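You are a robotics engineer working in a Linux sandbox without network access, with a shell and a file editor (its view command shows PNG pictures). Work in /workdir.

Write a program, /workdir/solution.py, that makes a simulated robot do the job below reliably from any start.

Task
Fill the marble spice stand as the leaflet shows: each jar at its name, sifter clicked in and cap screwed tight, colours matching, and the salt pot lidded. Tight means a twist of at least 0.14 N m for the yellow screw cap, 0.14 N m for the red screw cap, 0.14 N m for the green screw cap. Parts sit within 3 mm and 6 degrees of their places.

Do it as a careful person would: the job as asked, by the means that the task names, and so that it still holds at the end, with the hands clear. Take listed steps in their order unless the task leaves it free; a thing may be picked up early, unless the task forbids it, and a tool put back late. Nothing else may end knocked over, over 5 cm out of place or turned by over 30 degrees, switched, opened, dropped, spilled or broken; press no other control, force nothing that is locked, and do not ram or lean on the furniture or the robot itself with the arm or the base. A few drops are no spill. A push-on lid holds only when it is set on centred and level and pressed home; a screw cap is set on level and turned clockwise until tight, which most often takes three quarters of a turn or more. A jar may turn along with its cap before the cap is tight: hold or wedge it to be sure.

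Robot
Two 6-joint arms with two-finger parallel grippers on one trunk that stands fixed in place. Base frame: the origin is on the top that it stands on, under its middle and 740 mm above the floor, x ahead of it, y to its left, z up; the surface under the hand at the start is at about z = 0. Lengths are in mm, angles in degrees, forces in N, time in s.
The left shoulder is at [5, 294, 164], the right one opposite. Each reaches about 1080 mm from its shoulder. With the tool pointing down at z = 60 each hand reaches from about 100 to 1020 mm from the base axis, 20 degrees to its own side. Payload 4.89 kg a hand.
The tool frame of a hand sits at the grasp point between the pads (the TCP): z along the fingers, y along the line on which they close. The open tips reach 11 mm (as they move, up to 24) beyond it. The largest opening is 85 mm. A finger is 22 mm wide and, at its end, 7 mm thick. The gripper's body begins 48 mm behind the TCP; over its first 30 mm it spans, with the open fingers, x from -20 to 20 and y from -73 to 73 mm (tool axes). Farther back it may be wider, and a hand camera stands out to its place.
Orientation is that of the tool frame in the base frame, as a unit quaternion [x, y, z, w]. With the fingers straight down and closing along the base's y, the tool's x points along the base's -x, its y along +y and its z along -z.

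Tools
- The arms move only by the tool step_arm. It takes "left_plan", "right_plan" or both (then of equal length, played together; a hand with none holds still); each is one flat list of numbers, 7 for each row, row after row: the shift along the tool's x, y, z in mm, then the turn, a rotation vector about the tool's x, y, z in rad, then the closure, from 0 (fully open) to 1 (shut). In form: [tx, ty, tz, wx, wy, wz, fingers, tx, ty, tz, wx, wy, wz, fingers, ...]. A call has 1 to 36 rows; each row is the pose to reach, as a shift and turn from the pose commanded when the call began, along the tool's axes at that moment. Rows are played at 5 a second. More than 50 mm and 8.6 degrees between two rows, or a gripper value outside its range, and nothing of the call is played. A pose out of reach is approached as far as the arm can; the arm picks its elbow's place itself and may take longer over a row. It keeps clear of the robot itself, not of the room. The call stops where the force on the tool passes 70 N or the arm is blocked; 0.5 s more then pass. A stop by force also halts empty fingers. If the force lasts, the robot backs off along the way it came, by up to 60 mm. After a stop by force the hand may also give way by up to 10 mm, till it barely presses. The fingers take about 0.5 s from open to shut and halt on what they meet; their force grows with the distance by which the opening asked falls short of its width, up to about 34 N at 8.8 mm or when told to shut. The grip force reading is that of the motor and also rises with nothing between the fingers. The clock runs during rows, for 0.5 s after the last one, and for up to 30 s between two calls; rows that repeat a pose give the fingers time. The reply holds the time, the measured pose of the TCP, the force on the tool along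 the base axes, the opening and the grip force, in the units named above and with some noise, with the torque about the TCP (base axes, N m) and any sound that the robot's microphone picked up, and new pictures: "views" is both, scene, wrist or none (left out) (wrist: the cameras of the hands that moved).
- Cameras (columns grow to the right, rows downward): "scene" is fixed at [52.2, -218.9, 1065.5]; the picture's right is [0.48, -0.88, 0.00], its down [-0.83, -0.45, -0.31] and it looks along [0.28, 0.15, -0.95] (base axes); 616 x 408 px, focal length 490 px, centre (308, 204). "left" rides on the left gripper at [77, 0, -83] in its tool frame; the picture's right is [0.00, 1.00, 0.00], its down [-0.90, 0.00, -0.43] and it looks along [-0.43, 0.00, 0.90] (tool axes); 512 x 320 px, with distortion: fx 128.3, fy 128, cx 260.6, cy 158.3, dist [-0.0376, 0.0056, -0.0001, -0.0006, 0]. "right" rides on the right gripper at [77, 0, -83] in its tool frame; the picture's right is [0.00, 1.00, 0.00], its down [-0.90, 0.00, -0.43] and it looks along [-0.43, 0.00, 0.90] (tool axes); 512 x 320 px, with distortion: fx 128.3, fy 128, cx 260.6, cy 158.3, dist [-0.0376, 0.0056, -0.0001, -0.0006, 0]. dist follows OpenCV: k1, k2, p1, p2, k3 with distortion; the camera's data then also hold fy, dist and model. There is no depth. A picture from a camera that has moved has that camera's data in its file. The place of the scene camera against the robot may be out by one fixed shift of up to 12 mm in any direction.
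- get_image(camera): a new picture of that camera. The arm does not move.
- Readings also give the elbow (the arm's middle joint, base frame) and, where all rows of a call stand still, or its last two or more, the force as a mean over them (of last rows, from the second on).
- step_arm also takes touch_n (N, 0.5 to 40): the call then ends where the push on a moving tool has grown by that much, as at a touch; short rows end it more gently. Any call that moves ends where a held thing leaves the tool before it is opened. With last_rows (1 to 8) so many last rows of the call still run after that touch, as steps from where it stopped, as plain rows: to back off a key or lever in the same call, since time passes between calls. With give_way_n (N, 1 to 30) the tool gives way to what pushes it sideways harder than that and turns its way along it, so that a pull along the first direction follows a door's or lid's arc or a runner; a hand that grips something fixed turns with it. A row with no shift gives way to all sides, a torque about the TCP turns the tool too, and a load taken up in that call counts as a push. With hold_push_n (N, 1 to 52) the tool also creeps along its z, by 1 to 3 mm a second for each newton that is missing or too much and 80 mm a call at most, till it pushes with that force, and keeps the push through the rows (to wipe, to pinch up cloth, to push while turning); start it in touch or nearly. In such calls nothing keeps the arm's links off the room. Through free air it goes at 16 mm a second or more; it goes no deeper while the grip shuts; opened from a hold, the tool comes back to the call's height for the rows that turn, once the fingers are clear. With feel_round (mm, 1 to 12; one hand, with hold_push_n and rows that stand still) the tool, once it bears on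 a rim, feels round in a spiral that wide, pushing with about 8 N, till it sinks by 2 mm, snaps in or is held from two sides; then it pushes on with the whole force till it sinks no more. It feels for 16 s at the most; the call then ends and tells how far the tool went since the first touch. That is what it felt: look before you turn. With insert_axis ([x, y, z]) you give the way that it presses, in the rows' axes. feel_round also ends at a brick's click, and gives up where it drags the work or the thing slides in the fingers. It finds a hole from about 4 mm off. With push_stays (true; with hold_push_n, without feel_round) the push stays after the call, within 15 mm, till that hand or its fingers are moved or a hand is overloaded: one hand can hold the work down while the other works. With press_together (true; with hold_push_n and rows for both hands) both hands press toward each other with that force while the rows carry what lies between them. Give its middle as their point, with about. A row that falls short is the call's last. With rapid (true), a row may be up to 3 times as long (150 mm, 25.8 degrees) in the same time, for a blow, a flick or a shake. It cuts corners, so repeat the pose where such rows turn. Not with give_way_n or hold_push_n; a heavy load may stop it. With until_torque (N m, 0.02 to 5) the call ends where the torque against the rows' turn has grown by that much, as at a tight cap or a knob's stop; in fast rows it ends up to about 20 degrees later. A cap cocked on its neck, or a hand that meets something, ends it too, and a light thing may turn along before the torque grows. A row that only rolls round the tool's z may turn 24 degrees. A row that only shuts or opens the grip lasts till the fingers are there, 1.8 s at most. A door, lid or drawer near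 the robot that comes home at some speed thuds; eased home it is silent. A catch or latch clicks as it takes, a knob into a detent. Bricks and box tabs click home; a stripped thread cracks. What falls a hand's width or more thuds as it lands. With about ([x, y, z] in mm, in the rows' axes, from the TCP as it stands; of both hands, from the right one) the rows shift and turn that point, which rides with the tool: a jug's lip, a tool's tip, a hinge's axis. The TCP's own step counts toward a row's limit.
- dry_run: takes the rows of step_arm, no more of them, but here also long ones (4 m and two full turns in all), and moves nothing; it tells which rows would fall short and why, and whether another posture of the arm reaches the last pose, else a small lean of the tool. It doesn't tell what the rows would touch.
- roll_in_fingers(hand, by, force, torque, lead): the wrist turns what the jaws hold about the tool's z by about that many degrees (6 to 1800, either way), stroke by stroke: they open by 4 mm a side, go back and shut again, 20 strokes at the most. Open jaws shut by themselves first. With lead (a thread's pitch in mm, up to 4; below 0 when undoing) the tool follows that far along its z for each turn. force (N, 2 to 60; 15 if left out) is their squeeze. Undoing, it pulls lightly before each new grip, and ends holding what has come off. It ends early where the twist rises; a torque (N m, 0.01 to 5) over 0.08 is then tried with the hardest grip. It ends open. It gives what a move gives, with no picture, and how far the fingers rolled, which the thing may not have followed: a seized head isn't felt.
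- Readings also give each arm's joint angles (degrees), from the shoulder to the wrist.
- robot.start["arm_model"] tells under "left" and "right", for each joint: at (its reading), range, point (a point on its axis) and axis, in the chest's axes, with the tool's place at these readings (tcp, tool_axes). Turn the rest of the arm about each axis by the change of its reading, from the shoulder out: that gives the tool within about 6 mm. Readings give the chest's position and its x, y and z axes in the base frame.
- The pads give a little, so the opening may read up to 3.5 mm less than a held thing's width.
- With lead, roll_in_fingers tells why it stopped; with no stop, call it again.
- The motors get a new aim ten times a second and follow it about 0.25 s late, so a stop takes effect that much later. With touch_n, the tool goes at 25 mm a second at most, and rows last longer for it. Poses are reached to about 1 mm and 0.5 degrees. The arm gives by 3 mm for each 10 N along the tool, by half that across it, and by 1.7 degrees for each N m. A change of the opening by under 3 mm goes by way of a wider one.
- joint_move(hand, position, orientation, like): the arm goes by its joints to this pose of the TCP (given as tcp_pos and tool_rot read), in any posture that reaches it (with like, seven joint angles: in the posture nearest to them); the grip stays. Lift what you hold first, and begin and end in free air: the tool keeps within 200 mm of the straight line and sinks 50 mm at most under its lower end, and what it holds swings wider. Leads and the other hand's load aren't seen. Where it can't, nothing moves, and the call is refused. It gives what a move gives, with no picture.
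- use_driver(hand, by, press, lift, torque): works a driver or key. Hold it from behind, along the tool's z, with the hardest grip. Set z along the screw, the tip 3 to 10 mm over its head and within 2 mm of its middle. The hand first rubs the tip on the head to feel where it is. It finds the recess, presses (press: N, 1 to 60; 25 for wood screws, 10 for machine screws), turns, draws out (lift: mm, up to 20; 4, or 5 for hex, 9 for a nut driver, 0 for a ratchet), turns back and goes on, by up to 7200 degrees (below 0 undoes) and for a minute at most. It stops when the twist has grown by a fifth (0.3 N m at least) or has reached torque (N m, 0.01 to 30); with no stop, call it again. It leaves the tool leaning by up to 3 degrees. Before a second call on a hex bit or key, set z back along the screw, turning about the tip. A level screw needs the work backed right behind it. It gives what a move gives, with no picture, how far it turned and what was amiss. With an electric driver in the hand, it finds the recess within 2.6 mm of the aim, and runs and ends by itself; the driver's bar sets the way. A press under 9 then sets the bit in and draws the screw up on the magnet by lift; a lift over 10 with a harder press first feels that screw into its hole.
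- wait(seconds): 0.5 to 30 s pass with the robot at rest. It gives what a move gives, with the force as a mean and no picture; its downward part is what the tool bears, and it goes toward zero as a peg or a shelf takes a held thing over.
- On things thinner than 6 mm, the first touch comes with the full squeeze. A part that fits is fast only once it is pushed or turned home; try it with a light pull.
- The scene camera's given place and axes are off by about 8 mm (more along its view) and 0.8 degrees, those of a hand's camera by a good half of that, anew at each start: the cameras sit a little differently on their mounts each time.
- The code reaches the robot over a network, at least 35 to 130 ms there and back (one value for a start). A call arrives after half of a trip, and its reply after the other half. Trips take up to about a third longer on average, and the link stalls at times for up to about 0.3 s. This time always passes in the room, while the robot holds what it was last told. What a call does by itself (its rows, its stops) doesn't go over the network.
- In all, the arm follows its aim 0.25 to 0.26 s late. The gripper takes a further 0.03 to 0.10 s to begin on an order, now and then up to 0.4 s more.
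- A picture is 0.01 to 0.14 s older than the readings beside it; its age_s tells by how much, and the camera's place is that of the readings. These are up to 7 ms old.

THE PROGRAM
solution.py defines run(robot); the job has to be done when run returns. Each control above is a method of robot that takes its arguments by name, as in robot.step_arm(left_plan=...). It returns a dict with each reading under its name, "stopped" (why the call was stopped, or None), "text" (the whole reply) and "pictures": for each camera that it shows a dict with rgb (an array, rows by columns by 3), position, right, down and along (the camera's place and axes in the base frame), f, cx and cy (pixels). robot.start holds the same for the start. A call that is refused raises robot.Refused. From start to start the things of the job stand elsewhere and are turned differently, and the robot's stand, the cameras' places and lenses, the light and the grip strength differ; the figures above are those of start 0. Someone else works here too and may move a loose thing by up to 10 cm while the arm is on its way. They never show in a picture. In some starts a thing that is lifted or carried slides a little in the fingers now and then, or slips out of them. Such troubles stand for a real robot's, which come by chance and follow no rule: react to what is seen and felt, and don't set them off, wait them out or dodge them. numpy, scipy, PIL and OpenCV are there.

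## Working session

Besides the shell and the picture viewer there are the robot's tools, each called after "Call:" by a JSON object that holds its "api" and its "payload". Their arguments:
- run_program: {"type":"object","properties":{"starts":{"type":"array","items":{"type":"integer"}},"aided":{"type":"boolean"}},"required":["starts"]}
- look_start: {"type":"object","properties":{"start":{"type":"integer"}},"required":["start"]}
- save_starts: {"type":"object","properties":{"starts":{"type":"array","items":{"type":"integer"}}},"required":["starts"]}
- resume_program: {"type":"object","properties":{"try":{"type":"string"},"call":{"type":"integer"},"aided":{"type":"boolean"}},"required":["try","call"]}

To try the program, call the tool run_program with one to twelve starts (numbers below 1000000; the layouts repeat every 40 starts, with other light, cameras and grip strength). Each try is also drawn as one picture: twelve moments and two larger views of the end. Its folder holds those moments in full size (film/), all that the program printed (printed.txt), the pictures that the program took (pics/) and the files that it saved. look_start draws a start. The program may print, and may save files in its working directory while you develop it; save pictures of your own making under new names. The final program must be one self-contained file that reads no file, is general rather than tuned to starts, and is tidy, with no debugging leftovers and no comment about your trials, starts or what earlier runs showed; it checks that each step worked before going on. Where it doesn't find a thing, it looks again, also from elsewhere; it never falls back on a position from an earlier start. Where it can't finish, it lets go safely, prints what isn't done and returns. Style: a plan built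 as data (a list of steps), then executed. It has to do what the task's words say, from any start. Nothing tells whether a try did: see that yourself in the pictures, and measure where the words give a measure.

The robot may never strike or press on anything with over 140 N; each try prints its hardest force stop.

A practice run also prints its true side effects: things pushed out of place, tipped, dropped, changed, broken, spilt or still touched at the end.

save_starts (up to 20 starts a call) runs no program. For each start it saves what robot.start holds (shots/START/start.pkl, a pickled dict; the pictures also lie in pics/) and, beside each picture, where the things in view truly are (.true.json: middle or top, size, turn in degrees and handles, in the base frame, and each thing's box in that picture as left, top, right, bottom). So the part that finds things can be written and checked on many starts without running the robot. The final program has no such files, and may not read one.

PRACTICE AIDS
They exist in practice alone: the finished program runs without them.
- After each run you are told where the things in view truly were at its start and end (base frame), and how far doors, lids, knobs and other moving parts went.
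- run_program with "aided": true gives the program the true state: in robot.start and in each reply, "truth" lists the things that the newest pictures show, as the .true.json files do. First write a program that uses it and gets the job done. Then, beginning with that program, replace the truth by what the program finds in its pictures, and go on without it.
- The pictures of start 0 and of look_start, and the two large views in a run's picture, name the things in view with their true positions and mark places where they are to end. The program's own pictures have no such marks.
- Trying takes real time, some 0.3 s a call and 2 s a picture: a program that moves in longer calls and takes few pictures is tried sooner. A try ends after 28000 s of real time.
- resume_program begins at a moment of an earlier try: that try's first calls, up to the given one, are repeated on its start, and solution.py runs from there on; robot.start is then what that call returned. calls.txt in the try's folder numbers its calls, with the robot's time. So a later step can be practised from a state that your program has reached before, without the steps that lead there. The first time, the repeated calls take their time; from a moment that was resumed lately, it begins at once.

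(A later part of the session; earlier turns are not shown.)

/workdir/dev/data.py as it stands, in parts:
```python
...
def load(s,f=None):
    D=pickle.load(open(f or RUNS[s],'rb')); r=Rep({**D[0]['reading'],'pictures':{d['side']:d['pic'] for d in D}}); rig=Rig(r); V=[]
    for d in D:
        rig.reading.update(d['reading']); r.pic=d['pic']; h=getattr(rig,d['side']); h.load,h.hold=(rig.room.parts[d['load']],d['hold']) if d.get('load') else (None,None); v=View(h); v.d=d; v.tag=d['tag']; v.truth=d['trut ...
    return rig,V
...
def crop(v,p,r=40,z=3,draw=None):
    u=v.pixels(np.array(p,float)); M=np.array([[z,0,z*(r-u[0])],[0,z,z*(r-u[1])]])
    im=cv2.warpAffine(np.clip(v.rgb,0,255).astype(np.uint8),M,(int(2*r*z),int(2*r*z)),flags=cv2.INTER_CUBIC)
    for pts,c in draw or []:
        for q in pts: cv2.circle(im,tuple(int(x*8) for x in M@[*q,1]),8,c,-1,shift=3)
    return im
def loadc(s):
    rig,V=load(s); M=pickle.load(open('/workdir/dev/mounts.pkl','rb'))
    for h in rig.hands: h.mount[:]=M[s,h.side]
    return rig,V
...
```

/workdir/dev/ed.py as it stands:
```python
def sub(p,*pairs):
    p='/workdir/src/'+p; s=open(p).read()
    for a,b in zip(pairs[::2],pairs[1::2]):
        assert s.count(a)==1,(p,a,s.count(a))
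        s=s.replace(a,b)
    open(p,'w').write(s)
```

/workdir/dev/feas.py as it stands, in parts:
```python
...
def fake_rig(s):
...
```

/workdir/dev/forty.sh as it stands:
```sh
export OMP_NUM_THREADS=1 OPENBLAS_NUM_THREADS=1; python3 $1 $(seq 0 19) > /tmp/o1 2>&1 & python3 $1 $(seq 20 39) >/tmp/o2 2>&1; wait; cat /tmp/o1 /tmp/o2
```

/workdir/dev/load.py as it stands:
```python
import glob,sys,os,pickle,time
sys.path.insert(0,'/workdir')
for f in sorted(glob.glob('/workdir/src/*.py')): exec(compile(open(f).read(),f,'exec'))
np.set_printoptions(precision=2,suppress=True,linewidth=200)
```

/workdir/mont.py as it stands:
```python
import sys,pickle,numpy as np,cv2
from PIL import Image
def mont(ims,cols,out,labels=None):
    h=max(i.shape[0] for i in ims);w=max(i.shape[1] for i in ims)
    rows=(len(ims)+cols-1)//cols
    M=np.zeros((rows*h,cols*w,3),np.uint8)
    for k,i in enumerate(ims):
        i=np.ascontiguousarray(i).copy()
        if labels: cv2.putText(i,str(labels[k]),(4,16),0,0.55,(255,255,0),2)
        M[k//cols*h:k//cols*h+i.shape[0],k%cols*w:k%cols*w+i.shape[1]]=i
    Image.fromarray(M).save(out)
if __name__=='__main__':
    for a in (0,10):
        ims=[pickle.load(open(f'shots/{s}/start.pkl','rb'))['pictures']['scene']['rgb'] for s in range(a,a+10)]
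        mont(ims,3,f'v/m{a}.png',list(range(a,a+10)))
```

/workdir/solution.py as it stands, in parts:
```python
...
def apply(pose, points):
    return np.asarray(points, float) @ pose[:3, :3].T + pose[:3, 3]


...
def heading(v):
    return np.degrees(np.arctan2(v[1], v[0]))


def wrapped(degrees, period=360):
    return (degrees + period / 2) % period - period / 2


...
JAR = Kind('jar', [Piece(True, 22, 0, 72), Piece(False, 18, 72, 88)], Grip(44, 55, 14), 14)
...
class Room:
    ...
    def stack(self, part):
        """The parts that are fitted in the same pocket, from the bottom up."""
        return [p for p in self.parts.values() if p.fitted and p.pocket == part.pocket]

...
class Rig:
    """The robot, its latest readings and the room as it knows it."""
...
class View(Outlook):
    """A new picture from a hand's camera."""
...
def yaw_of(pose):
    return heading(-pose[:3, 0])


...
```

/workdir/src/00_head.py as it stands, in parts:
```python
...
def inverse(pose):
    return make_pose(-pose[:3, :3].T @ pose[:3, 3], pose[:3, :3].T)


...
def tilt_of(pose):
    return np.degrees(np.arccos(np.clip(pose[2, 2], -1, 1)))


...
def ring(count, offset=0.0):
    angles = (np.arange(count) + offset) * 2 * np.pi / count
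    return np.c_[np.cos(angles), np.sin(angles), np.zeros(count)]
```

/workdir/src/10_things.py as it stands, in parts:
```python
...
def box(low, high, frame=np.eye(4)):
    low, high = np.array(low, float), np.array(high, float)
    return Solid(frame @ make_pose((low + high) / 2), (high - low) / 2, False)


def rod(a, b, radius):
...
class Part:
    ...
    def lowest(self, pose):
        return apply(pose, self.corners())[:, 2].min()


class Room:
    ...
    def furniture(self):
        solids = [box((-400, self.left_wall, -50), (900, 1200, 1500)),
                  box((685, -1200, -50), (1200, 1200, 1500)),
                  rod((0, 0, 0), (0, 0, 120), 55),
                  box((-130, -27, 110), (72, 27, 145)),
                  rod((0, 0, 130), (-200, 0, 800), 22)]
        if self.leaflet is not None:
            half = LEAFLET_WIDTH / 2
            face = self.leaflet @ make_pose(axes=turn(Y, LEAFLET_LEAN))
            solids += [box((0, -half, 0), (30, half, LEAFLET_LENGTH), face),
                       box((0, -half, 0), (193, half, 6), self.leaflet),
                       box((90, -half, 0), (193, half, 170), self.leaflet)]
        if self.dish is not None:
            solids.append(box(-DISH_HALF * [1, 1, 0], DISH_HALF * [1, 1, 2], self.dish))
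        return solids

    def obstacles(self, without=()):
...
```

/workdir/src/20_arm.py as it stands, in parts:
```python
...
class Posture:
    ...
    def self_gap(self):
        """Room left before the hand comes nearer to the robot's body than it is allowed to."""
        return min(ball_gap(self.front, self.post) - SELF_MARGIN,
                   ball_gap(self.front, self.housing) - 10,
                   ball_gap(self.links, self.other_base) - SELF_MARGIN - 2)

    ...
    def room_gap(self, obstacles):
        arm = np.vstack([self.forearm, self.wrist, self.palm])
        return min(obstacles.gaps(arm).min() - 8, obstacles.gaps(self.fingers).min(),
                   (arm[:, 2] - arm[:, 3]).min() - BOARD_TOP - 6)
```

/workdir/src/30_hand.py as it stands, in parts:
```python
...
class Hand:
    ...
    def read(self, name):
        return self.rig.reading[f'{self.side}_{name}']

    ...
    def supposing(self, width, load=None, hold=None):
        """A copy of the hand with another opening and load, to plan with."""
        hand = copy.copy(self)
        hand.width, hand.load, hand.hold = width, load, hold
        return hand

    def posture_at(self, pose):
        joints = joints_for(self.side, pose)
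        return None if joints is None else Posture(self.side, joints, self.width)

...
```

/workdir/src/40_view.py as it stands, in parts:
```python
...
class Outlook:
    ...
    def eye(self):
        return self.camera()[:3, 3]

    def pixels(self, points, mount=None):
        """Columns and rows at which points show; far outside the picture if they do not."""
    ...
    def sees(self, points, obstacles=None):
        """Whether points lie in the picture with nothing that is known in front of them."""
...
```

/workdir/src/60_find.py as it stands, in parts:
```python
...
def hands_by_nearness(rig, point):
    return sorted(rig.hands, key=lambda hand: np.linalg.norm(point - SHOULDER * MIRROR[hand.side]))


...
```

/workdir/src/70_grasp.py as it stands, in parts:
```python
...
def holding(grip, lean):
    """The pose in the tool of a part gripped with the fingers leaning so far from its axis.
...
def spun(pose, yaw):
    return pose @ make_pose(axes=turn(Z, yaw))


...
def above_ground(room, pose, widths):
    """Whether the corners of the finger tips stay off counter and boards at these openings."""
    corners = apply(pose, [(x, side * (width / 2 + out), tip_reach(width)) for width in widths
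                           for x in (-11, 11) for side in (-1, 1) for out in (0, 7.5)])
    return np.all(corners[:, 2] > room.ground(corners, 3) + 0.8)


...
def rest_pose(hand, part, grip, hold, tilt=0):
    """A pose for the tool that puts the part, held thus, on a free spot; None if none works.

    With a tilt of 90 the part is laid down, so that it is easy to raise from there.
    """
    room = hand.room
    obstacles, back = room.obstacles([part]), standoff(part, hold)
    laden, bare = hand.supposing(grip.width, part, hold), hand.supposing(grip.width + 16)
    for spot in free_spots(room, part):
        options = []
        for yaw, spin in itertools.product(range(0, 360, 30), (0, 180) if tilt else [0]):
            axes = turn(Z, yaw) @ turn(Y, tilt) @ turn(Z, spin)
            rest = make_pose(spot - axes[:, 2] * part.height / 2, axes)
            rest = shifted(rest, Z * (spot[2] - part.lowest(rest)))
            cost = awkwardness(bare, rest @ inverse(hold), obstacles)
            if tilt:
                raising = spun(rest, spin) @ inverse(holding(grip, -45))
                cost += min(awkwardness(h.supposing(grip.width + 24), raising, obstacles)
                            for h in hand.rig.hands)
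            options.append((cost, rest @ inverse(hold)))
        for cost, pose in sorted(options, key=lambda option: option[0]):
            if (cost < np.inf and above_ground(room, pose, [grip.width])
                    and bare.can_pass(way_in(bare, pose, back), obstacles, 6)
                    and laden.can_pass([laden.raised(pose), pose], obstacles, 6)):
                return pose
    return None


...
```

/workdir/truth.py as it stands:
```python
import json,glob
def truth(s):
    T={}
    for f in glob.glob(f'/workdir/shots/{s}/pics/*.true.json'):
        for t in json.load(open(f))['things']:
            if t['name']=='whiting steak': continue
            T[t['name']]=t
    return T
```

```bash
cd /workdir && cat > /tmp/dbg.py <<'EOF'
__name__='x'
exec(open('dev/feas.py').read())
for s in (6,14,21,26,35,38,37,39):
    rig=fake_rig(s); room=rig.room
    for p in room.parts.values():
        if p.pose is not None and p.kind is JAR and tilt_of(p.pose)>45:
            print(s,p.name,p.middle,'axis',p.pose[:3,2],'x',p.pose[:3,0],'low',p.lowest(p.pose))
            ob=room.obstacles([p]); grip=JAR.grips[0]
            for h in hands_by_nearness(rig,p.middle)[:1]:
              for lean in (40,50,60,70,-40,-50,-60,-70):
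                hold=holding(grip,lean)
                for yaw in range(0,360,90):
                    pose=spun(p.pose,yaw)@inverse(hold)
                    if abs(pose[2,1])<.4 and pose[2,2]<0:
                        hh=h.supposing(68); ps=hh.posture_at(pose)
                        print('   ',h.side,lean,'tilt %.0f'%(180-tilt_of(pose)),'ground',above_ground(room,pose,(44,68)), None if ps is None else 'self %.0f room %.0f'%(ps.self_gap(),ps.room_gap(ob)), rest_pose(h,p,grip,hold) is not None)
EOF
python3 /tmp/dbg.py 2>&1 | head -90
```

```text
6 turmeric jar [142.62 240.53  22.94] axis [-0.99  0.15 -0.01] x [ 0.01  0.01 -1.  ] low 0.43950759630368097
    left 40 tilt 51 ground True None True
    left 50 tilt 41 ground True None True
    left 60 tilt 31 ground True None False
    left 70 tilt 21 ground True None False
    left -40 tilt 51 ground True None True
    left -50 tilt 41 ground True None True
    left -60 tilt 31 ground True None True
    left -70 tilt 21 ground True None True
14 paprika jar [514.31 331.39  22.13] axis [ 0.93 -0.36 -0.  ] x [-0.01 -0.   -1.  ] low -0.09412754698123393
    left 40 tilt 50 ground True self 250 room -83 True
    left 50 tilt 40 ground True self 249 room -51 True
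    left 60 tilt 30 ground True self 240 room -25 True
    left 70 tilt 20 ground True self 225 room 3 False
    left -40 tilt 50 ground True self 250 room -83 True
    left -50 tilt 40 ground True self 249 room -51 True
    left -60 tilt 30 ground True self 240 room -25 True
    left -70 tilt 20 ground True self 225 room -1 True
21 parsley jar [153.88 254.1   22.57] axis [-1.    0.07 -0.01] x [ 0.01 -0.   -1.  ] low 0.20624078454051187
    left 40 tilt 51 ground True None True
    left 50 tilt 41 ground True None True
    left 60 tilt 31 ground True None True
    left 70 tilt 21 ground True None False
    left -40 tilt 51 ground True None True
    left -50 tilt 41 ground True None True
    left -60 tilt 31 ground True None True
    left -70 tilt 21 ground True None True
26 paprika jar [501.76 384.14  21.97] axis [ 1.    0.02 -0.  ] x [-0. -0. -1.] low -0.05990663319417422
    left 40 tilt 50 ground True self 250 room -84 True
    left 50 tilt 40 ground True self 246 room -50 True
    left 60 tilt 30 ground True self 235 room -11 True
    left 70 tilt 20 ground True self 217 room 15 False
    left -40 tilt 50 ground True None True
    left -50 tilt 40 ground True None True
    left -60 tilt 30 ground True None True
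    left -70 tilt 20 ground True None True
35 turmeric jar [160.17 216.65  22.27] axis [-0.98 -0.19 -0.  ] x [ 0. -0. -1.] low 0.14895492391132592
    left 40 tilt 50 ground True None True
    left 50 tilt 40 ground True None True
    left 60 tilt 30 ground True None True
    left 70 tilt 20 ground True None False
    left -40 tilt 50 ground True None True
    left -50 tilt 40 ground True None True
    left -60 tilt 30 ground True None True
    left -70 tilt 20 ground True None True
38 paprika jar [450.71 195.72  33.76] axis [ 0.87 -0.42  0.27] x [ 0.24 -0.13 -0.96] low 0.5606434605477979
    left 40 tilt 35 ground True self 244 room -45 True
    left 50 tilt 25 ground True self 230 room -18 True
    left 60 tilt 15 ground True self 210 room 1 True
    left 70 tilt 5 ground True self 183 room 21 False
    left -40 tilt 35 ground True None True
    left -50 tilt 25 ground True None True
    left -60 tilt 15 ground True None True
    left -70 tilt 5 ground True self 183 room -22 True
37 paprika jar [506.85 332.2   22.73] axis [ 0.97 -0.24 -0.  ] x [-0. -0. -1.] low 0.6613269238382244
    left 40 tilt 50 ground True self 250 room -83 True
    left 50 tilt 40 ground True self 248 room -50 True
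    left 60 tilt 30 ground True self 239 room -12 True
    left 70 tilt 20 ground True self 222 room 7 False
    left -40 tilt 50 ground True None True
    left -50 tilt 40 ground True None True
    left -60 tilt 30 ground True self 239 room -12 True
    left -70 tilt 20 ground True self 222 room 7 True
39 parsley jar [189.3  326.15  29.51] axis [ 0.98  0.22 -0.  ] x [ 0.   -0.01 -1.  ] low 7.28314120723503
    left 40 tilt 50 ground True self 25 room -29 True
    left 50 tilt 40 ground True self 11 room -35 True
    left 60 tilt 30 ground True self -15 room -29 False
    left 70 tilt 20 ground True self -40 room -17 False
    left -40 tilt 50 ground True None True
    left -50 tilt 40 ground True None True
    left -60 tilt 30 ground True None True
    left -70 tilt 20 ground True None True
```

```bash
cd /workdir && python3 - <<'EOF'
exec(open('dev/ed.py').read())
sub('70_grasp.py','holding(grip, -45)','holding(grip, 45)')
EOF
export OMP_NUM_THREADS=1 OPENBLAS_NUM_THREADS=1; (python3 dev/feas.py 6 14 21 26 & python3 dev/feas.py 35 37 38 39; wait)
```

```text
35 turj(r t90 l75) 7s
6 turj(r t91 l90) turj(l t90 l50) 12s
37 papj(l t90 l70) 7s
14 papj(l t90 l75) papj(l t90 l50) 7s
38 papj(l t75 l75) 7s
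21 parj(r t91 l90) 15s
26 papj(l t90 l75) papj(l t90 l50) 8s
```

```bash
cd /workdir && cat > /tmp/m.py <<'EOF'
exec(open('dev/data.py').read())
ims=[];labs=[]
for s in (19,2,38,6,14,21):
    rig,V=loadc(s)
    L=[v for v in V if v.sees(np.array([[0,0,60.],[0,0,140.]])).any() or (np.all((v.pixels(np.array([0,0,100.]))>10)&(v.pixels(np.array([0,0,100.]))<[500,310])))]
    L.sort(key=lambda v:np.linalg.norm(v.eye-[0,0,100]))
    for v in L[:2]:
        pts=[]
        pts.append((v.pixels(ring(24)*55+Z*60),(0,255,0)))
        B=np.array([(x,y,z) for x in (-130,72) for y in (-27,27) for z in (110,145)],float)
        pts.append((v.pixels(B),(255,0,0)))
        ims.append(crop(v,(0,0,100),r=70,z=3,draw=pts)); labs.append(f'{s} {v.eye.round()}')
mont(ims,4,'v/mast.png',labs)
EOF
python3 /tmp/m.py; python3 -c "
from truth import truth
for s in (22,24): print(truth(s)['marble spice stand'])"
```

```text
{'name': 'marble spice stand', 'centre': [221.0, 55.0, 20.0], 'size': [310.0, 80.0, 40.0], 'yaw': -176.0, 'tilt': 0, 'foot_top_z': [0.0, 40.0], 'box': [178, -8, 231, 72]}
{'name': 'marble spice stand', 'centre': [229.0, 55.0, 20.0], 'size': [310.0, 80.0, 40.0], 'yaw': 175.0, 'tilt': 0, 'foot_top_z': [0.0, 40.0], 'box': [-20, -17, 64, 65]}
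```

View /workdir/v/mast.png

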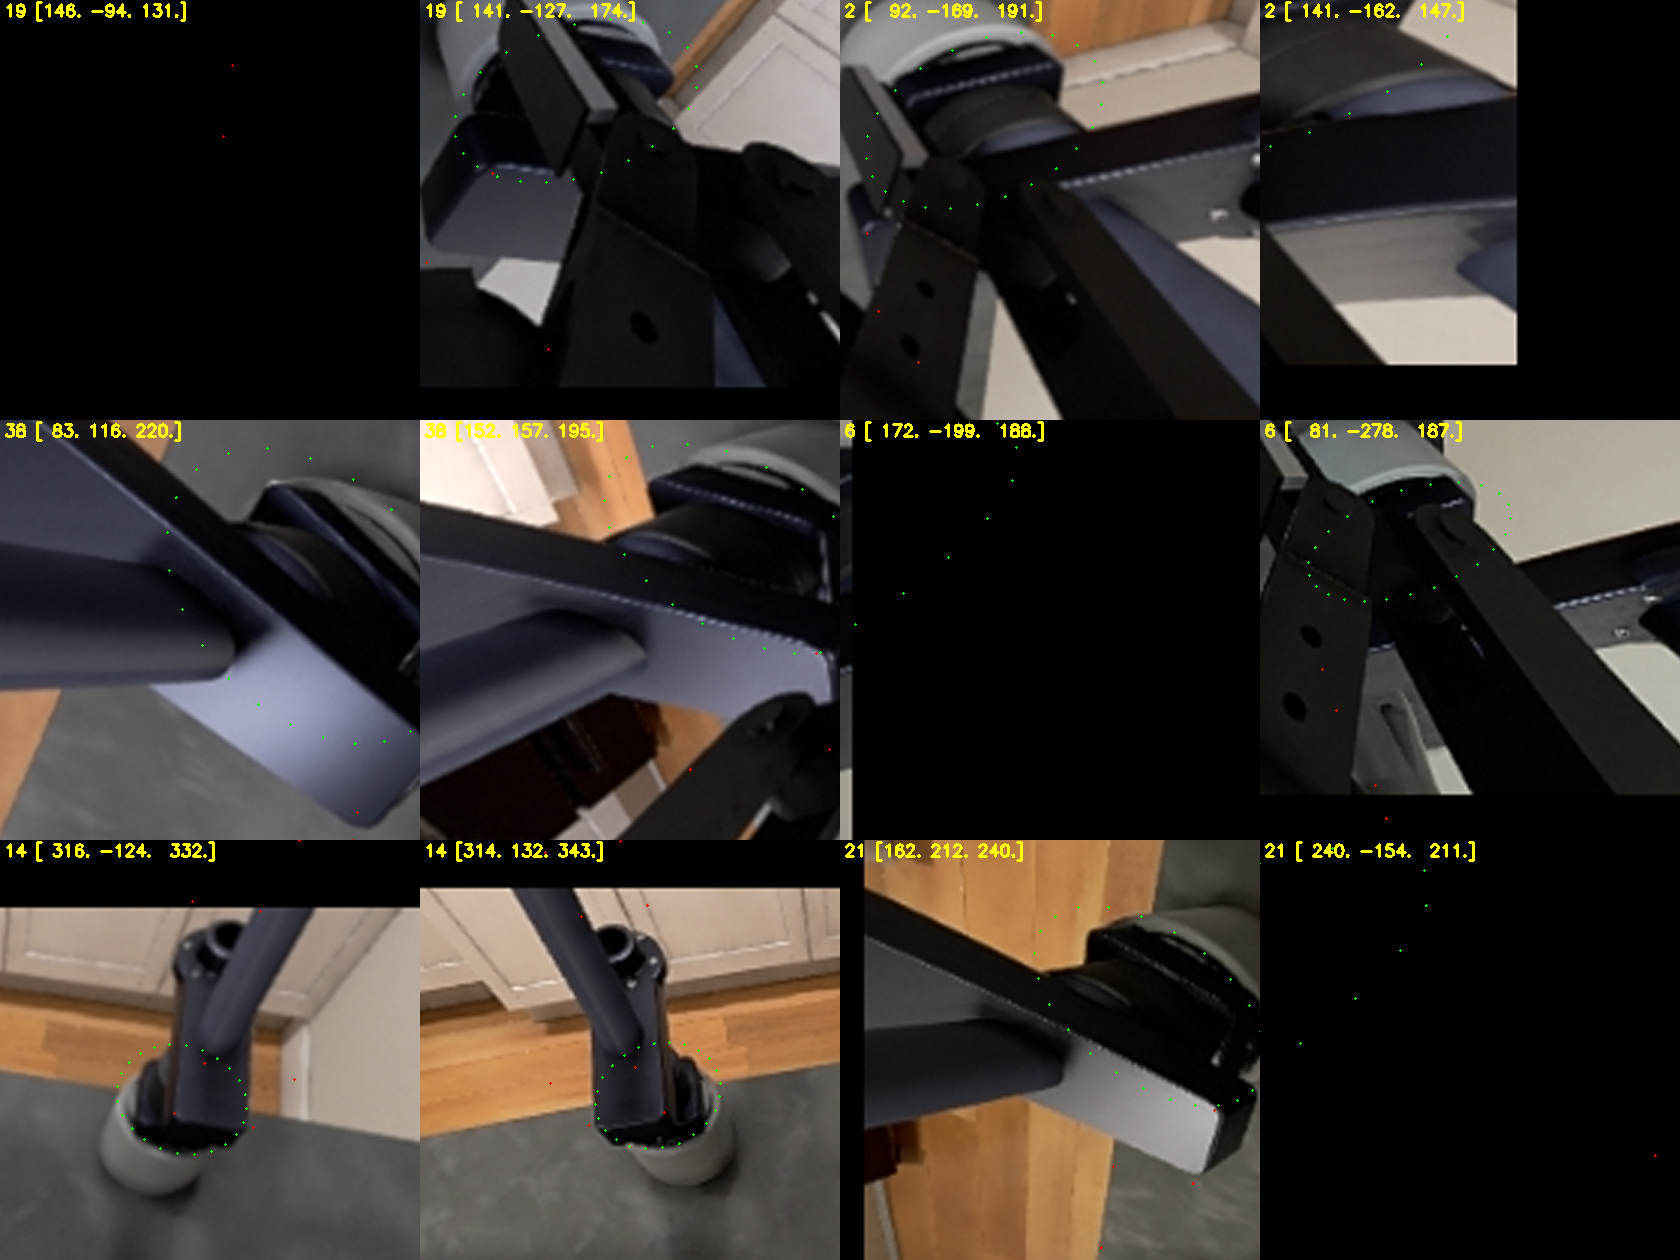

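```bash
cd /workdir && cat > /tmp/m.py <<'EOF'
exec(open('dev/data.py').read())
from scipy.optimize import least_squares
VV=[]
for s in (14,21,38):
    rig,V=loadc(s)
    L=[v for v in V if v.sees(np.array([[0,0,60.],[0,0,140.]])).any() or (np.all((v.pixels(np.array([0,0,100.]))>10)&(v.pixels(np.array([0,0,100.]))<[500,310])))]
    L.sort(key=lambda v:np.linalg.norm(v.eye-[0,0,100])); VV+=L[:2]
a,b,c,_,d,e=VV
def px(v,t): return v.pixels(np.array([0,0,100.]))+np.array(t)/3-70
def tri(obs):
    r=least_squares(lambda p:np.concatenate([v.pixels(p)-px(v,t) for v,t in obs]),[30,0,130.]); return r.x,np.abs(r.fun).max()
print('corner -y',tri([(a,(178,290)),(b,(177,290)),(c,(365,332))]))
print('corner +y',tri([(a,(247,290)),(b,(248,283)),(c,(382,270))]))
print('pole base',tri([(a,(222,200)),(b,(208,202)),(c,(205,218))]))
ims=[]
for v in (a,b,c,d,e):
    pts=[(v.pixels(np.array([(0,0,z) for z in range(130,500,10)],float)),(255,0,0)),(v.pixels(ring(24)*55+Z*60),(0,255,0)),(v.pixels(ring(24)*55+Z*0),(0,255,255))]
    ims.append(crop(v,(0,0,130),r=100,z=2,draw=pts))
mont(ims,3,'v/mast.png',['']*5)
EOF
python3 /tmp/m.py
```

```text
corner -y (array([ 74.2 , -22.56, 105.63]), np.float64(2.697231698844817))
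corner +y (array([ 73.43,  25.56, 106.65]), np.float64(1.8279439460635416))
pole base (array([  5.66,   3.87, 107.51]), np.float64(2.268736197460683))
```

View /workdir/v/mast.png

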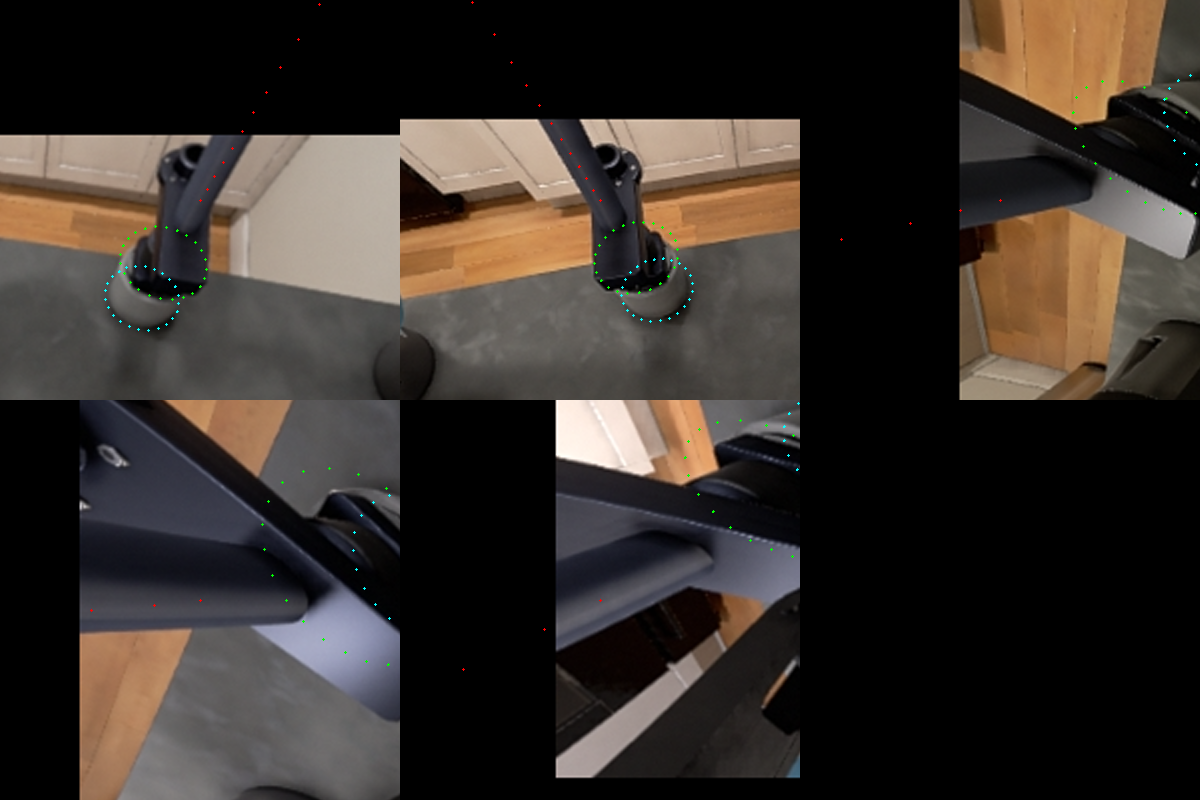

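```bash
cd /workdir && cat > /tmp/m.py <<'EOF'
exec(open('dev/data.py').read())
ims=[];labs=[]
for s in range(40):
    st=pickle.load(open(f'shots/{s}/start.pkl','rb')); p=st['pictures']['scene']
    R=np.c_[p['right'],p['down'],p['along']]
    def px(P):
        l=(P-p['position'])@R; return l[:,:2]/l[:,2:]*p['f']+[p['cx'],p['cy']]
    u=px(np.array([(0,0,z) for z in range(0,900,50)],float))
    ok=((u>5)&(u<[610,400])).all(axis=1)
    if ok.sum()>=8 and len(ims)<6:
        im=p['rgb'].copy()
        for q in u[ok]: cv2.circle(im,tuple(int(x) for x in q),1,(255,0,0),-1)
        ims.append(im); labs.append(f'{s} {np.round(p["position"])}')
mont(ims,3,'v/mast.png',labs)
EOF
python3 /tmp/m.py
```

```text
(no output)
```

View /workdir/v/mast.png

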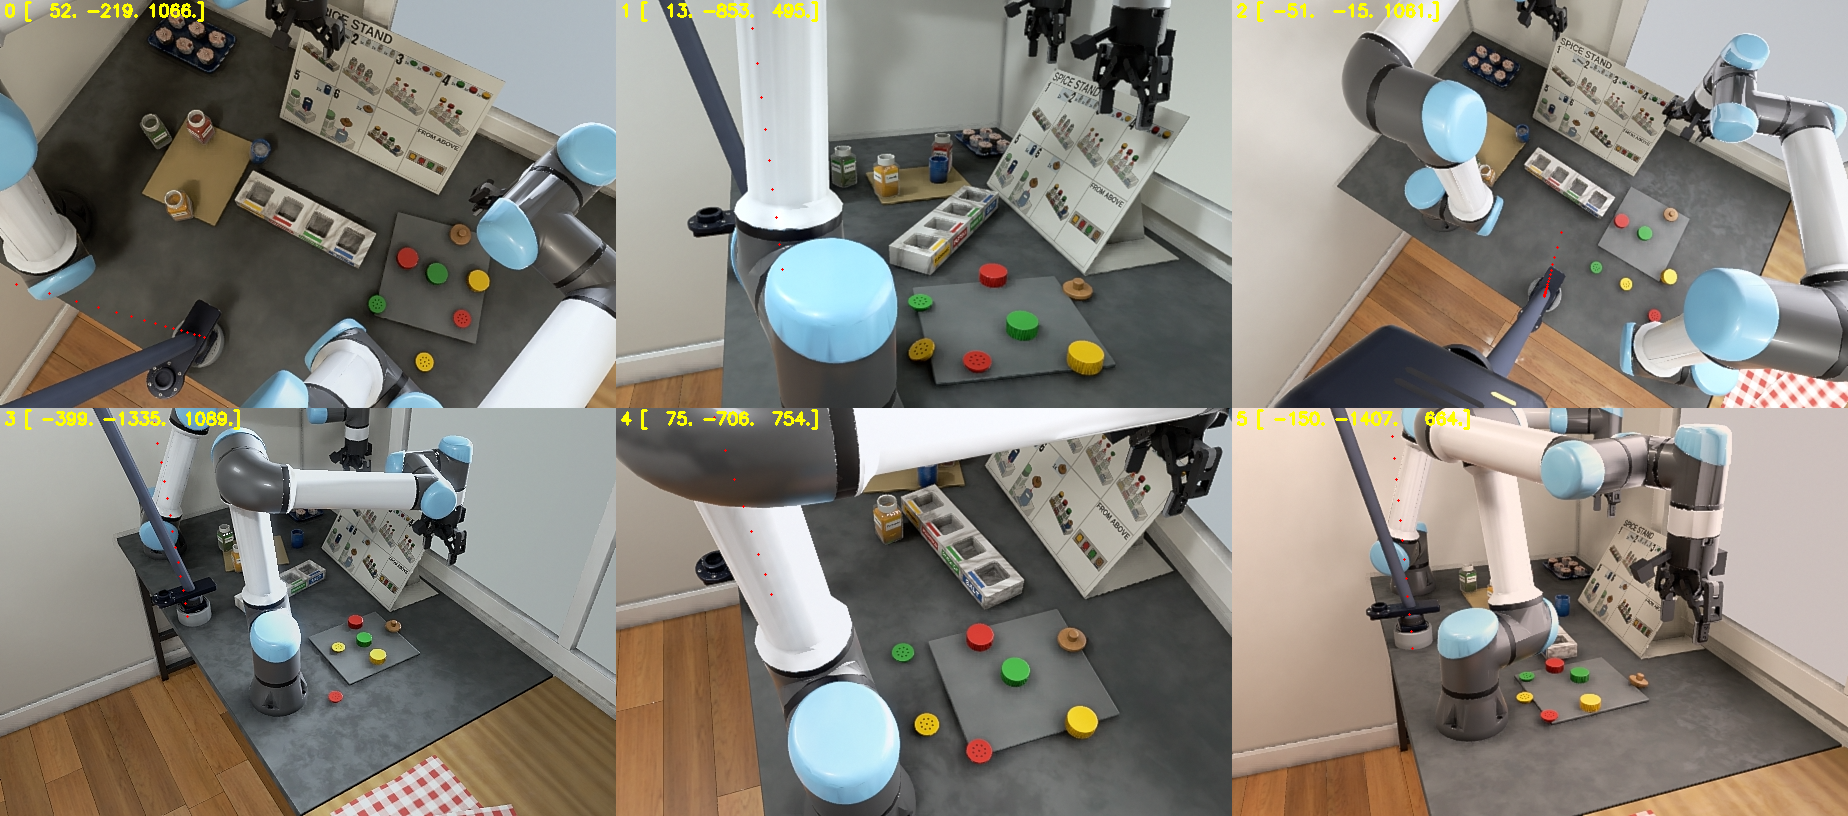

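```bash
cd /workdir && python3 - <<'EOF'
exec(open('dev/ed.py').read())
sub('10_things.py','''                  rod((0, 0, 0), (0, 0, 120), 55),
                  box((-130, -27, 110), (72, 27, 145)),
                  rod((0, 0, 130), (-200, 0, 800), 22)]''','''                  rod((0, 0, 0), (0, 0, 90), 55),
                  box((-130, -26, 80), (75, 26, 108)),
                  rod((0, 0, 100), (-200, 0, 800), 20)]''')
EOF
sh dev/forty.sh dev/feas.py
```

```text
6 turj(r t91 l90) turj(l t90 l50) 14s
12 parj(l t0 l30 neck) 6s
14 papj(l t90 l75) papj(l t90 l50) 5s
21 parj(r t91 l90) 9s
26 papj(l t90 l75) papj(l t90 l50) 11s
37 papj(l t90 l70) 4s
38 papj(l t75 l75) 4s
```

```bash
cd /workdir && df -h . | tail -1 && ls runs/013_start14 | head -20 && head -c 1500 runs/013_start14/calls.txt && cat > dev/log.py <<'EOF'


# ---- development hooks: log only, never change what the program does
import pickle, time, traceback, functools
np.set_printoptions(precision=1, suppress=True, linewidth=200)
_N = {'turmeric jar':'square turmeric jar','paprika jar':'square paprika jar','parsley jar':'square parsley jar','yellow cap':'yellow screw cap','red cap':'red screw cap','green cap':'green screw cap'}
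class _G: rig=None; T={}; D=[]; depth=0; stack=[]; f=None; calls=0; fresh=set()
def _log(*a):
    _G.f.write(f'{_G.rig.reading["t"]:6.1f} #{_G.calls:<4}' + '  '*_G.depth + ' '.join(str(x) for x in a) + '\n'); _G.f.flush()
def _err(part, pose):
    t=_G.T.get(_N.get(part.name,part.name))
    if not t or pose is None: return ''
    m=apply(pose,Z*part.height/2); s=f'err {m-t["centre"]} tilt {tilt_of(pose):.1f}/{t["tilt"]}'
    if part.kind is JAR and t['tilt']<10: s+=f' dyaw {wrapped(heading(pose[:3,0])-t["yaw"],90):.1f}'
    return s+('' if t['name'] in _G.fresh else ' (old)')
def _serr():
    t=_G.T.get('marble spice stand'); s=_G.rig.room.stand
    return f'stand err {s[:2,3]-t["centre"][:2]} {wrapped(heading(s[:3,0])-t["yaw"]):.1f}' if t and s is not None else ''
_call=Rig.call
def _c(self, control, **k):
    _G.rig=self; _G.calls+=1
    r=_call(self, control, **k)
    if r.get('truth'):
        _G.fresh={t['name'] for t in r['truth']}
        for t in r['truth']: _G.T[t['name']]=t
    txt=r.get('text','')
    heard=[l for l in txt.split('\n') if 'heard' in l and 'nothing' not in l]
    opts={a:b for a,b in k.items() if 'plan' not in a and a!='camera'}
    if r.get('stopped') or heard or control not in ('step_arm','get_image') or set(opts)-{'touch_n'}:
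        side=k.get('hand') or ('left' if 'left_plan' in k else 'right')
        _log('>',control,side,opts,'|',r.get('stopped'),heard,np.array(r[side+'_tcp_pos']),'F',r[side+'_contact_force'],'w',r[side+'_grip_width'],{a:b for a,b in r.items() if not a.startswith(('left_','right_','chest')) and a not in('text','pictures','truth','t','stopped')})
    return r
Rig.call=_c
_vinit=View.__init__
def _v(self, hand):
    _vinit(self, hand); rig=hand.rig; room=rig.room; self.index=len(_G.D)
    pic=dict(rig.reading['pictures'][hand.side]); pic['rgb']=cv2.imencode('.png',np.asarray(pic['rgb']))[1]
    _G.D.append(dict(tag='/'.join(_G.stack),side=hand.side,reading={k:v for k,v in rig.reading.items() if k not in('pictures','arm_model','text','truth')},pic=pic,truth=dict(_G.T),
        load=hand.load and hand.load.name,hold=hand.hold,grip=hand.grip and tuple(hand.grip),mount=hand.mount.copy(),call=_G.calls,
        room=dict(stand=room.stand,leaflet=room.leaflet,dish=room.dish,boards=dict(room.boards),left_wall=room.left_wall,play=dict(room.play)),parts={n:(p.pose,p.flat,p.fitted) for n,p in room.parts.items()}))
View.__init__=_v
def _wrap(name, after=None, before=None):
    if name not in globals(): return
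    f=globals()[name]
    @functools.wraps(f)
    def g(*a, **k):
        if before: _log(name, before(*a, **k)); _G.depth+=1
        _G.stack.append(name); t0=time.process_time()
        try: r=f(*a, **k)
        except Trouble as e:
            if not getattr(e,'seen',0): e.seen=1; _log('TROUBLE in',name,':',e)
            raise
        finally: _G.stack.pop(); _G.depth-=bool(before)
        if after: _log(name, f'v{len(_G.D)-1}', after(r, *a, **k))
        return r
    globals()[name]=g
exec(_HOOKS)
_run=run
def run(robot):
    _G.f=open('log.txt','w')
    try: _run(robot)
    except Exception: traceback.print_exc(); _G.f.write(traceback.format_exc())
    finally:
        _log('END cpu',round(time.process_time()),'views',len(_G.D)); pickle.dump(_G.D,open('data.pkl','wb'))
EOF
cat > dev/hooks.py <<'EOF'
_wrap('get_bearings', lambda r,rig: _serr()+''.join(f'\n        {p.name}: {None if p.pose is None else p.middle} flat {p.flat} {_err(p,p.pose)}' for p in rig.room.parts.values()))
_wrap('carry_out', None, lambda rig,step: '=========== '+step.part)
_wrap('inspect', lambda r,rig,p: f'{r} {p.middle} flat {p.flat} {_err(p,p.pose)}')
_wrap('search_around', None, lambda rig,p: p.name)
_wrap('search_everywhere', None, lambda rig,p: p.name)
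_wrap('find_stand', None, lambda *a: '')
_wrap('pick', lambda r,p,g: f'done w {g.hand.width}', lambda p,g: f'{g.hand.side} grip {g.grip.width} open {g.opening} lean {180-tilt_of(g.hold):.0f} tooltilt {180-tilt_of(g.pose):.0f} yaw {yaw_of(g.pose):.0f}')
_wrap('track_part', lambda r,v,room,p,pose,*a,**k: f'{p.name} agreed {r[1]:.2f} moved {r[0][:3,3]-pose[:3,3]} {_err(p,r[0])}')
_wrap('track_stand', lambda r,*a,**k: f'{r} {_serr()}')
_wrap('check_hold', lambda r,h,v: f'{r} {_err(h.load,v.tool@h.hold)}')
_wrap('set_down', None, lambda h,*a: '')
_wrap('release', lambda r,h,*a: f'{h.pose[:3,3]}')
_wrap('press', lambda r,*a: f'{r}')
_wrap('recover', None, lambda *a: '')
_wrap('look_at_seat')
_wrap('set_on')
EOF
cat > mk.sh <<'EOF'
# dev build with logging hooks
cd /workdir; { cat src/*.py; echo; echo "_HOOKS=r'''"; cat dev/hooks.py; echo "'''"; cat dev/log.py; [ -n "$1" ] && cat $1; } > solution.py; python3 -c "import ast;ast.parse(open('solution.py').read())"
EOF
sh mk.sh
```

```text
/dev/vda        252G  2.2G   80G   3% /
calls.txt
data.pkl
film
film.png
pics
printed.txt
solution.py
1 1.2 s step_arm
2 3.3 s step_arm
3 4.6 s step_arm
4 6.2 s step_arm
5 7.8 s step_arm
6 8.0 s get_image
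7 9.8 s step_arm
8 9.9 s get_image
9 11.7 s step_arm
10 11.9 s get_image
11 14.9 s step_arm
12 15.1 s get_image
13 17.7 s step_arm
14 17.8 s get_image
15 20.9 s step_arm
16 21.1 s get_image
17 24.1 s step_arm
18 24.3 s get_image
19 27.1 s step_arm
20 27.2 s get_image
21 31.2 s step_arm
22 31.4 s get_image
23 33.0 s step_arm
24 33.1 s get_image
25 34.5 s step_arm
26 34.6 s get_image
27 36.9 s step_arm
28 37.1 s get_image
29 38.6 s step_arm
30 38.8 s get_image
31 40.5 s step_arm
32 40.7 s get_image
33 43.6 s step_arm
34 43.7 s get_image
35 45.4 s step_arm
36 45.5 s get_image
37 47.0 s step_arm
38 47.1 s get_image
39 50.3 s step_arm
40 50.5 s get_image
41 52.1 s step_arm
42 52.2 s get_image
43 53.8 s step_arm
44 53.9 s get_image
45 57.9 s step_arm
46 59.9 s step_arm
47 60.1 s get_image
48 61.9 s step_arm
49 62.1 s get_image
50 64.0 s step_arm
51 64.1 s get_image
52 67.3 s step_arm
53 67.4 s get_image
54 70.1 s step_arm
55 70.2 s get_image
56 74.0 s step_arm
57 74.1 s get_image
58 76.9 s step_arm
59 77.1 s get_image
60 79.9 s step_arm
61 80.1 s get_image
62 83.3 s step_arm
63 83.4 s get_image
64 88.3 s step_arm
65 88.4 s get_image
66 92.7 s step_arm
67 92.8 s get_image
68 96.3 s step_arm
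69 96.5 s get_image
70 101.2 s step_arm
71 101.4 s get_image
72 109.6 s step_arm
73 111.9 s step_arm
74 112.0 s get_image
75 119.5 s step_arm
76 123.1 s step_arm
77 123.3 s get_image
78 124.9 s 
```

Call:
{"api": "run_program", "payload": {"starts": [0,1,4], "aided": true}}

```text
start 0: the program ran to its end; ended at 851 s after 427 calls; force stops 0; side effects: none; picture: runs/015_start0/film.png
truly, at the start (base frame, mm): marble spice stand middle [336.0, -64.0, 20.0], turned -90.0 degrees; square turmeric jar middle [223.0, 188.0, 52.0], turned 41.0 degrees; square paprika jar middle [407.0, 250.0, 52.0], turned -96.0 degrees; square parsley jar middle [351.0, 338.0, 44.0], turned 156.0 degrees; salt pot middle [423.0, 104.0, 32.0], turned -140.0 degrees; salt pot lid middle [471.0, -383.0, 22.0], turned 53.0 degrees; yellow sifter middle [189.0, -426.0, 5.0], turned -175.0 degrees; yellow screw cap middle [393.0, -456.0, 18.0], turned 105.0 degrees; red sifter middle [304.0, -458.0, 13.0], turned 103.0 degrees; red screw cap middle [365.0, -302.0, 18.0], turned 111.0 degrees; green sifter middle [246.0, -289.0, 13.0], turned 143.0 degrees; green screw cap middle [365.0, -372.0, 18.0], turned 103.0 degrees; grey cap board middle [365.0, -372.0, 4.0], turned -77.0 degrees; spice stand leaflet middle [634.0, -93.0, 133.0], turned -90.0 degrees; beige jar board middle [331.0, 210.0, 4.0], turned -85.0 degrees; whiting steak middle [592.0, 359.0, 17.0], turned -84.0 degrees
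truly, at the end (base frame, mm): marble spice stand middle [336.0, -64.0, 20.0], turned -90.0 degrees; square turmeric jar middle [336.0, 48.0, 58.0], turned 2.0 degrees; square paprika jar middle [336.0, -27.0, 58.0], turned -179.0 degrees; square parsley jar middle [336.0, -102.0, 58.0], turned 90.0 degrees; salt pot middle [337.0, -177.0, 42.0], turned -87.0 degrees; salt pot lid middle [338.0, -177.0, 75.0], turned 91.0 degrees; yellow screw cap middle [336.0, 48.0, 100.0], turned -10.0 degrees; red screw cap middle [336.0, -27.0, 100.0], turned -58.0 degrees; green screw cap middle [336.0, -102.0, 100.0], turned -36.0 degrees; grey cap board middle [365.0, -372.0, 4.0], turned -77.0 degrees; spice stand leaflet middle [634.0, -93.0, 133.0], turned -90.0 degrees; beige jar board middle [331.0, 210.0, 4.0], turned -85.0 degrees; whiting steak middle [592.0, 359.0, 17.0], turned -84.0 degrees
The spice stand is filled.

start 1: the program ran to its end; ended at 258 s after 137 calls; force stops 0; side effects: none; picture: runs/015_start1/film.png
truly, at the start (base frame, mm): marble spice stand middle [339.0, 33.0, 20.0], turned 45.0 degrees; square turmeric jar middle [266.0, 243.0, 52.0], turned -73.0 degrees; square paprika jar middle [433.0, 356.0, 52.0], turned 149.0 degrees; square parsley jar middle [189.0, 351.0, 44.0], turned -151.0 degrees; salt pot middle [401.0, 287.0, 36.0], turned 95.0 degrees; salt pot lid middle [465.0, -222.0, 14.0], turned 94.0 degrees; yellow sifter middle [187.0, -294.0, 10.0], turned 121.0 degrees; yellow screw cap middle [382.0, -375.0, 18.0], turned 125.0 degrees; red sifter middle [246.0, -340.0, 13.0], turned 36.0 degrees; red screw cap middle [348.0, -156.0, 18.0], turned 40.0 degrees; green sifter middle [214.0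, -192.0, 13.0], turned -75.0 degrees; green screw cap middle [334.0, -290.0, 18.0], turned -42.0 degrees; spice stand leaflet middle [603.0, 35.0, 133.0], turned -90.0 degrees; whiting steak middle [648.0, 461.0, 17.0], turned 98.0 degrees; whiting steak middle [592.0, 459.0, 17.0], turned -84.0 degrees; grey cap board middle [320.0, -262.0, 4.0], turned -98.0 degrees
truly, at the end (base frame, mm): marble spice stand middle [339.0, 33.0, 20.0], turned 45.0 degrees; square turmeric jar middle [259.0, -47.0, 58.0], turned -45.0 degrees; square paprika jar middle [313.0, 7.0, 58.0], turned -45.0 degrees; square parsley jar middle [189.0, 351.0, 44.0], turned -151.0 degrees; salt pot middle [401.0, 287.0, 36.0], turned 95.0 degrees; salt pot lid middle [465.0, -222.0, 14.0], turned 94.0 degrees; yellow sifter middle [187.0, -294.0, 10.0], turned 121.0 degrees; yellow screw cap middle [382.0, -375.0, 18.0], turned 125.0 degrees; red sifter middle [246.0, -340.0, 13.0], turned 36.0 degrees; red screw cap middle [348.0, -156.0, 18.0], turned 40.0 degrees; green sifter middle [214.0, -192.0, 13.0], turned -75.0 degrees; green screw cap middle [334.0, -290.0, 18.0], turned -42.0 degrees; beige jar board middle [356.0, 294.0, 4.0], turned -91.0 degrees
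parsley jar: the left arm cannot get out of the way
parsley jar: the left arm cannot get out of the way
parsley jar: the left arm cannot get out of the way
parsley jar: the left arm cannot get out of the way
parsley jar: the left arm cannot get out of the way
parsley jar: the left arm cannot get out of the way
giving up on the parsley jar
Not done: parsley jar, yellow sifter, red sifter, green sifter, yellow cap, red cap, green cap, salt pot, salt pot lid

start 4: the program ran to its end; ended at 837 s after 437 calls; force stops 0; side effects: none; picture: runs/015_start4/film.png
truly, at the start (base frame, mm): marble spice stand middle [348.0, 19.0, 20.0], turned -77.0 degrees; square turmeric jar middle [232.0, 99.0, 44.0], turned 13.0 degrees; square paprika jar middle [409.0, 292.0, 52.0], turned 72.0 degrees; salt pot middle [350.0, 229.0, 36.0], turned 167.0 degrees; salt pot lid middle [456.0, -252.0, 22.0], turned 79.0 degrees; yellow sifter middle [182.0, -328.0, 5.0], turned -76.0 degrees; yellow screw cap middle [401.0, -395.0, 18.0], turned 32.0 degrees; red sifter middle [240.0, -395.0, 13.0], turned 137.0 degrees; red screw cap middle [311.0, -204.0, 18.0], turned -96.0 degrees; green sifter middle [182.0, -190.0, 5.0], turned -158.0 degrees; green screw cap middle [341.0, -284.0, 18.0], turned 4.0 degrees; spice stand leaflet middle [605.0, 51.0, 133.0], turned -85.0 degrees; grey cap board middle [349.0, -286.0, 4.0], turned -89.0 degrees; beige jar board middle [334.0, 314.0, 4.0], turned -100.0 degrees; whiting steak middle [592.0, 459.0, 17.0], turned -84.0 degrees; whiting steak middle [648.0, 461.0, 17.0], turned 98.0 degrees
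truly, at the end (base frame, mm): marble spice stand middle [348.0, 19.0, 20.0], turned -77.0 degrees; square turmeric jar middle [322.0, 129.0, 58.0], turned 11.0 degrees; square paprika jar middle [339.0, 56.0, 58.0], turned 13.0 degrees; square parsley jar middle [357.0, -17.0, 58.0], turned 12.0 degrees; salt pot middle [373.0, -89.0, 42.0], turned 66.0 degrees; salt pot lid middle [373.0, -90.0, 75.0], turned 114.0 degrees; yellow screw cap middle [322.0, 129.0, 100.0], turned -92.0 degrees; red screw cap middle [339.0, 56.0, 100.0], turned 92.0 degrees; green screw cap middle [357.0, -17.0, 100.0], turned -141.0 degrees; grey cap board middle [349.0, -286.0, 4.0], turned -89.0 degrees; spice stand leaflet middle [605.0, 51.0, 133.0], turned -85.0 degrees; beige jar board middle [334.0, 314.0, 4.0], turned -100.0 degrees
salt pot: the salt pot has left the fingers
The spice stand is filled.
```

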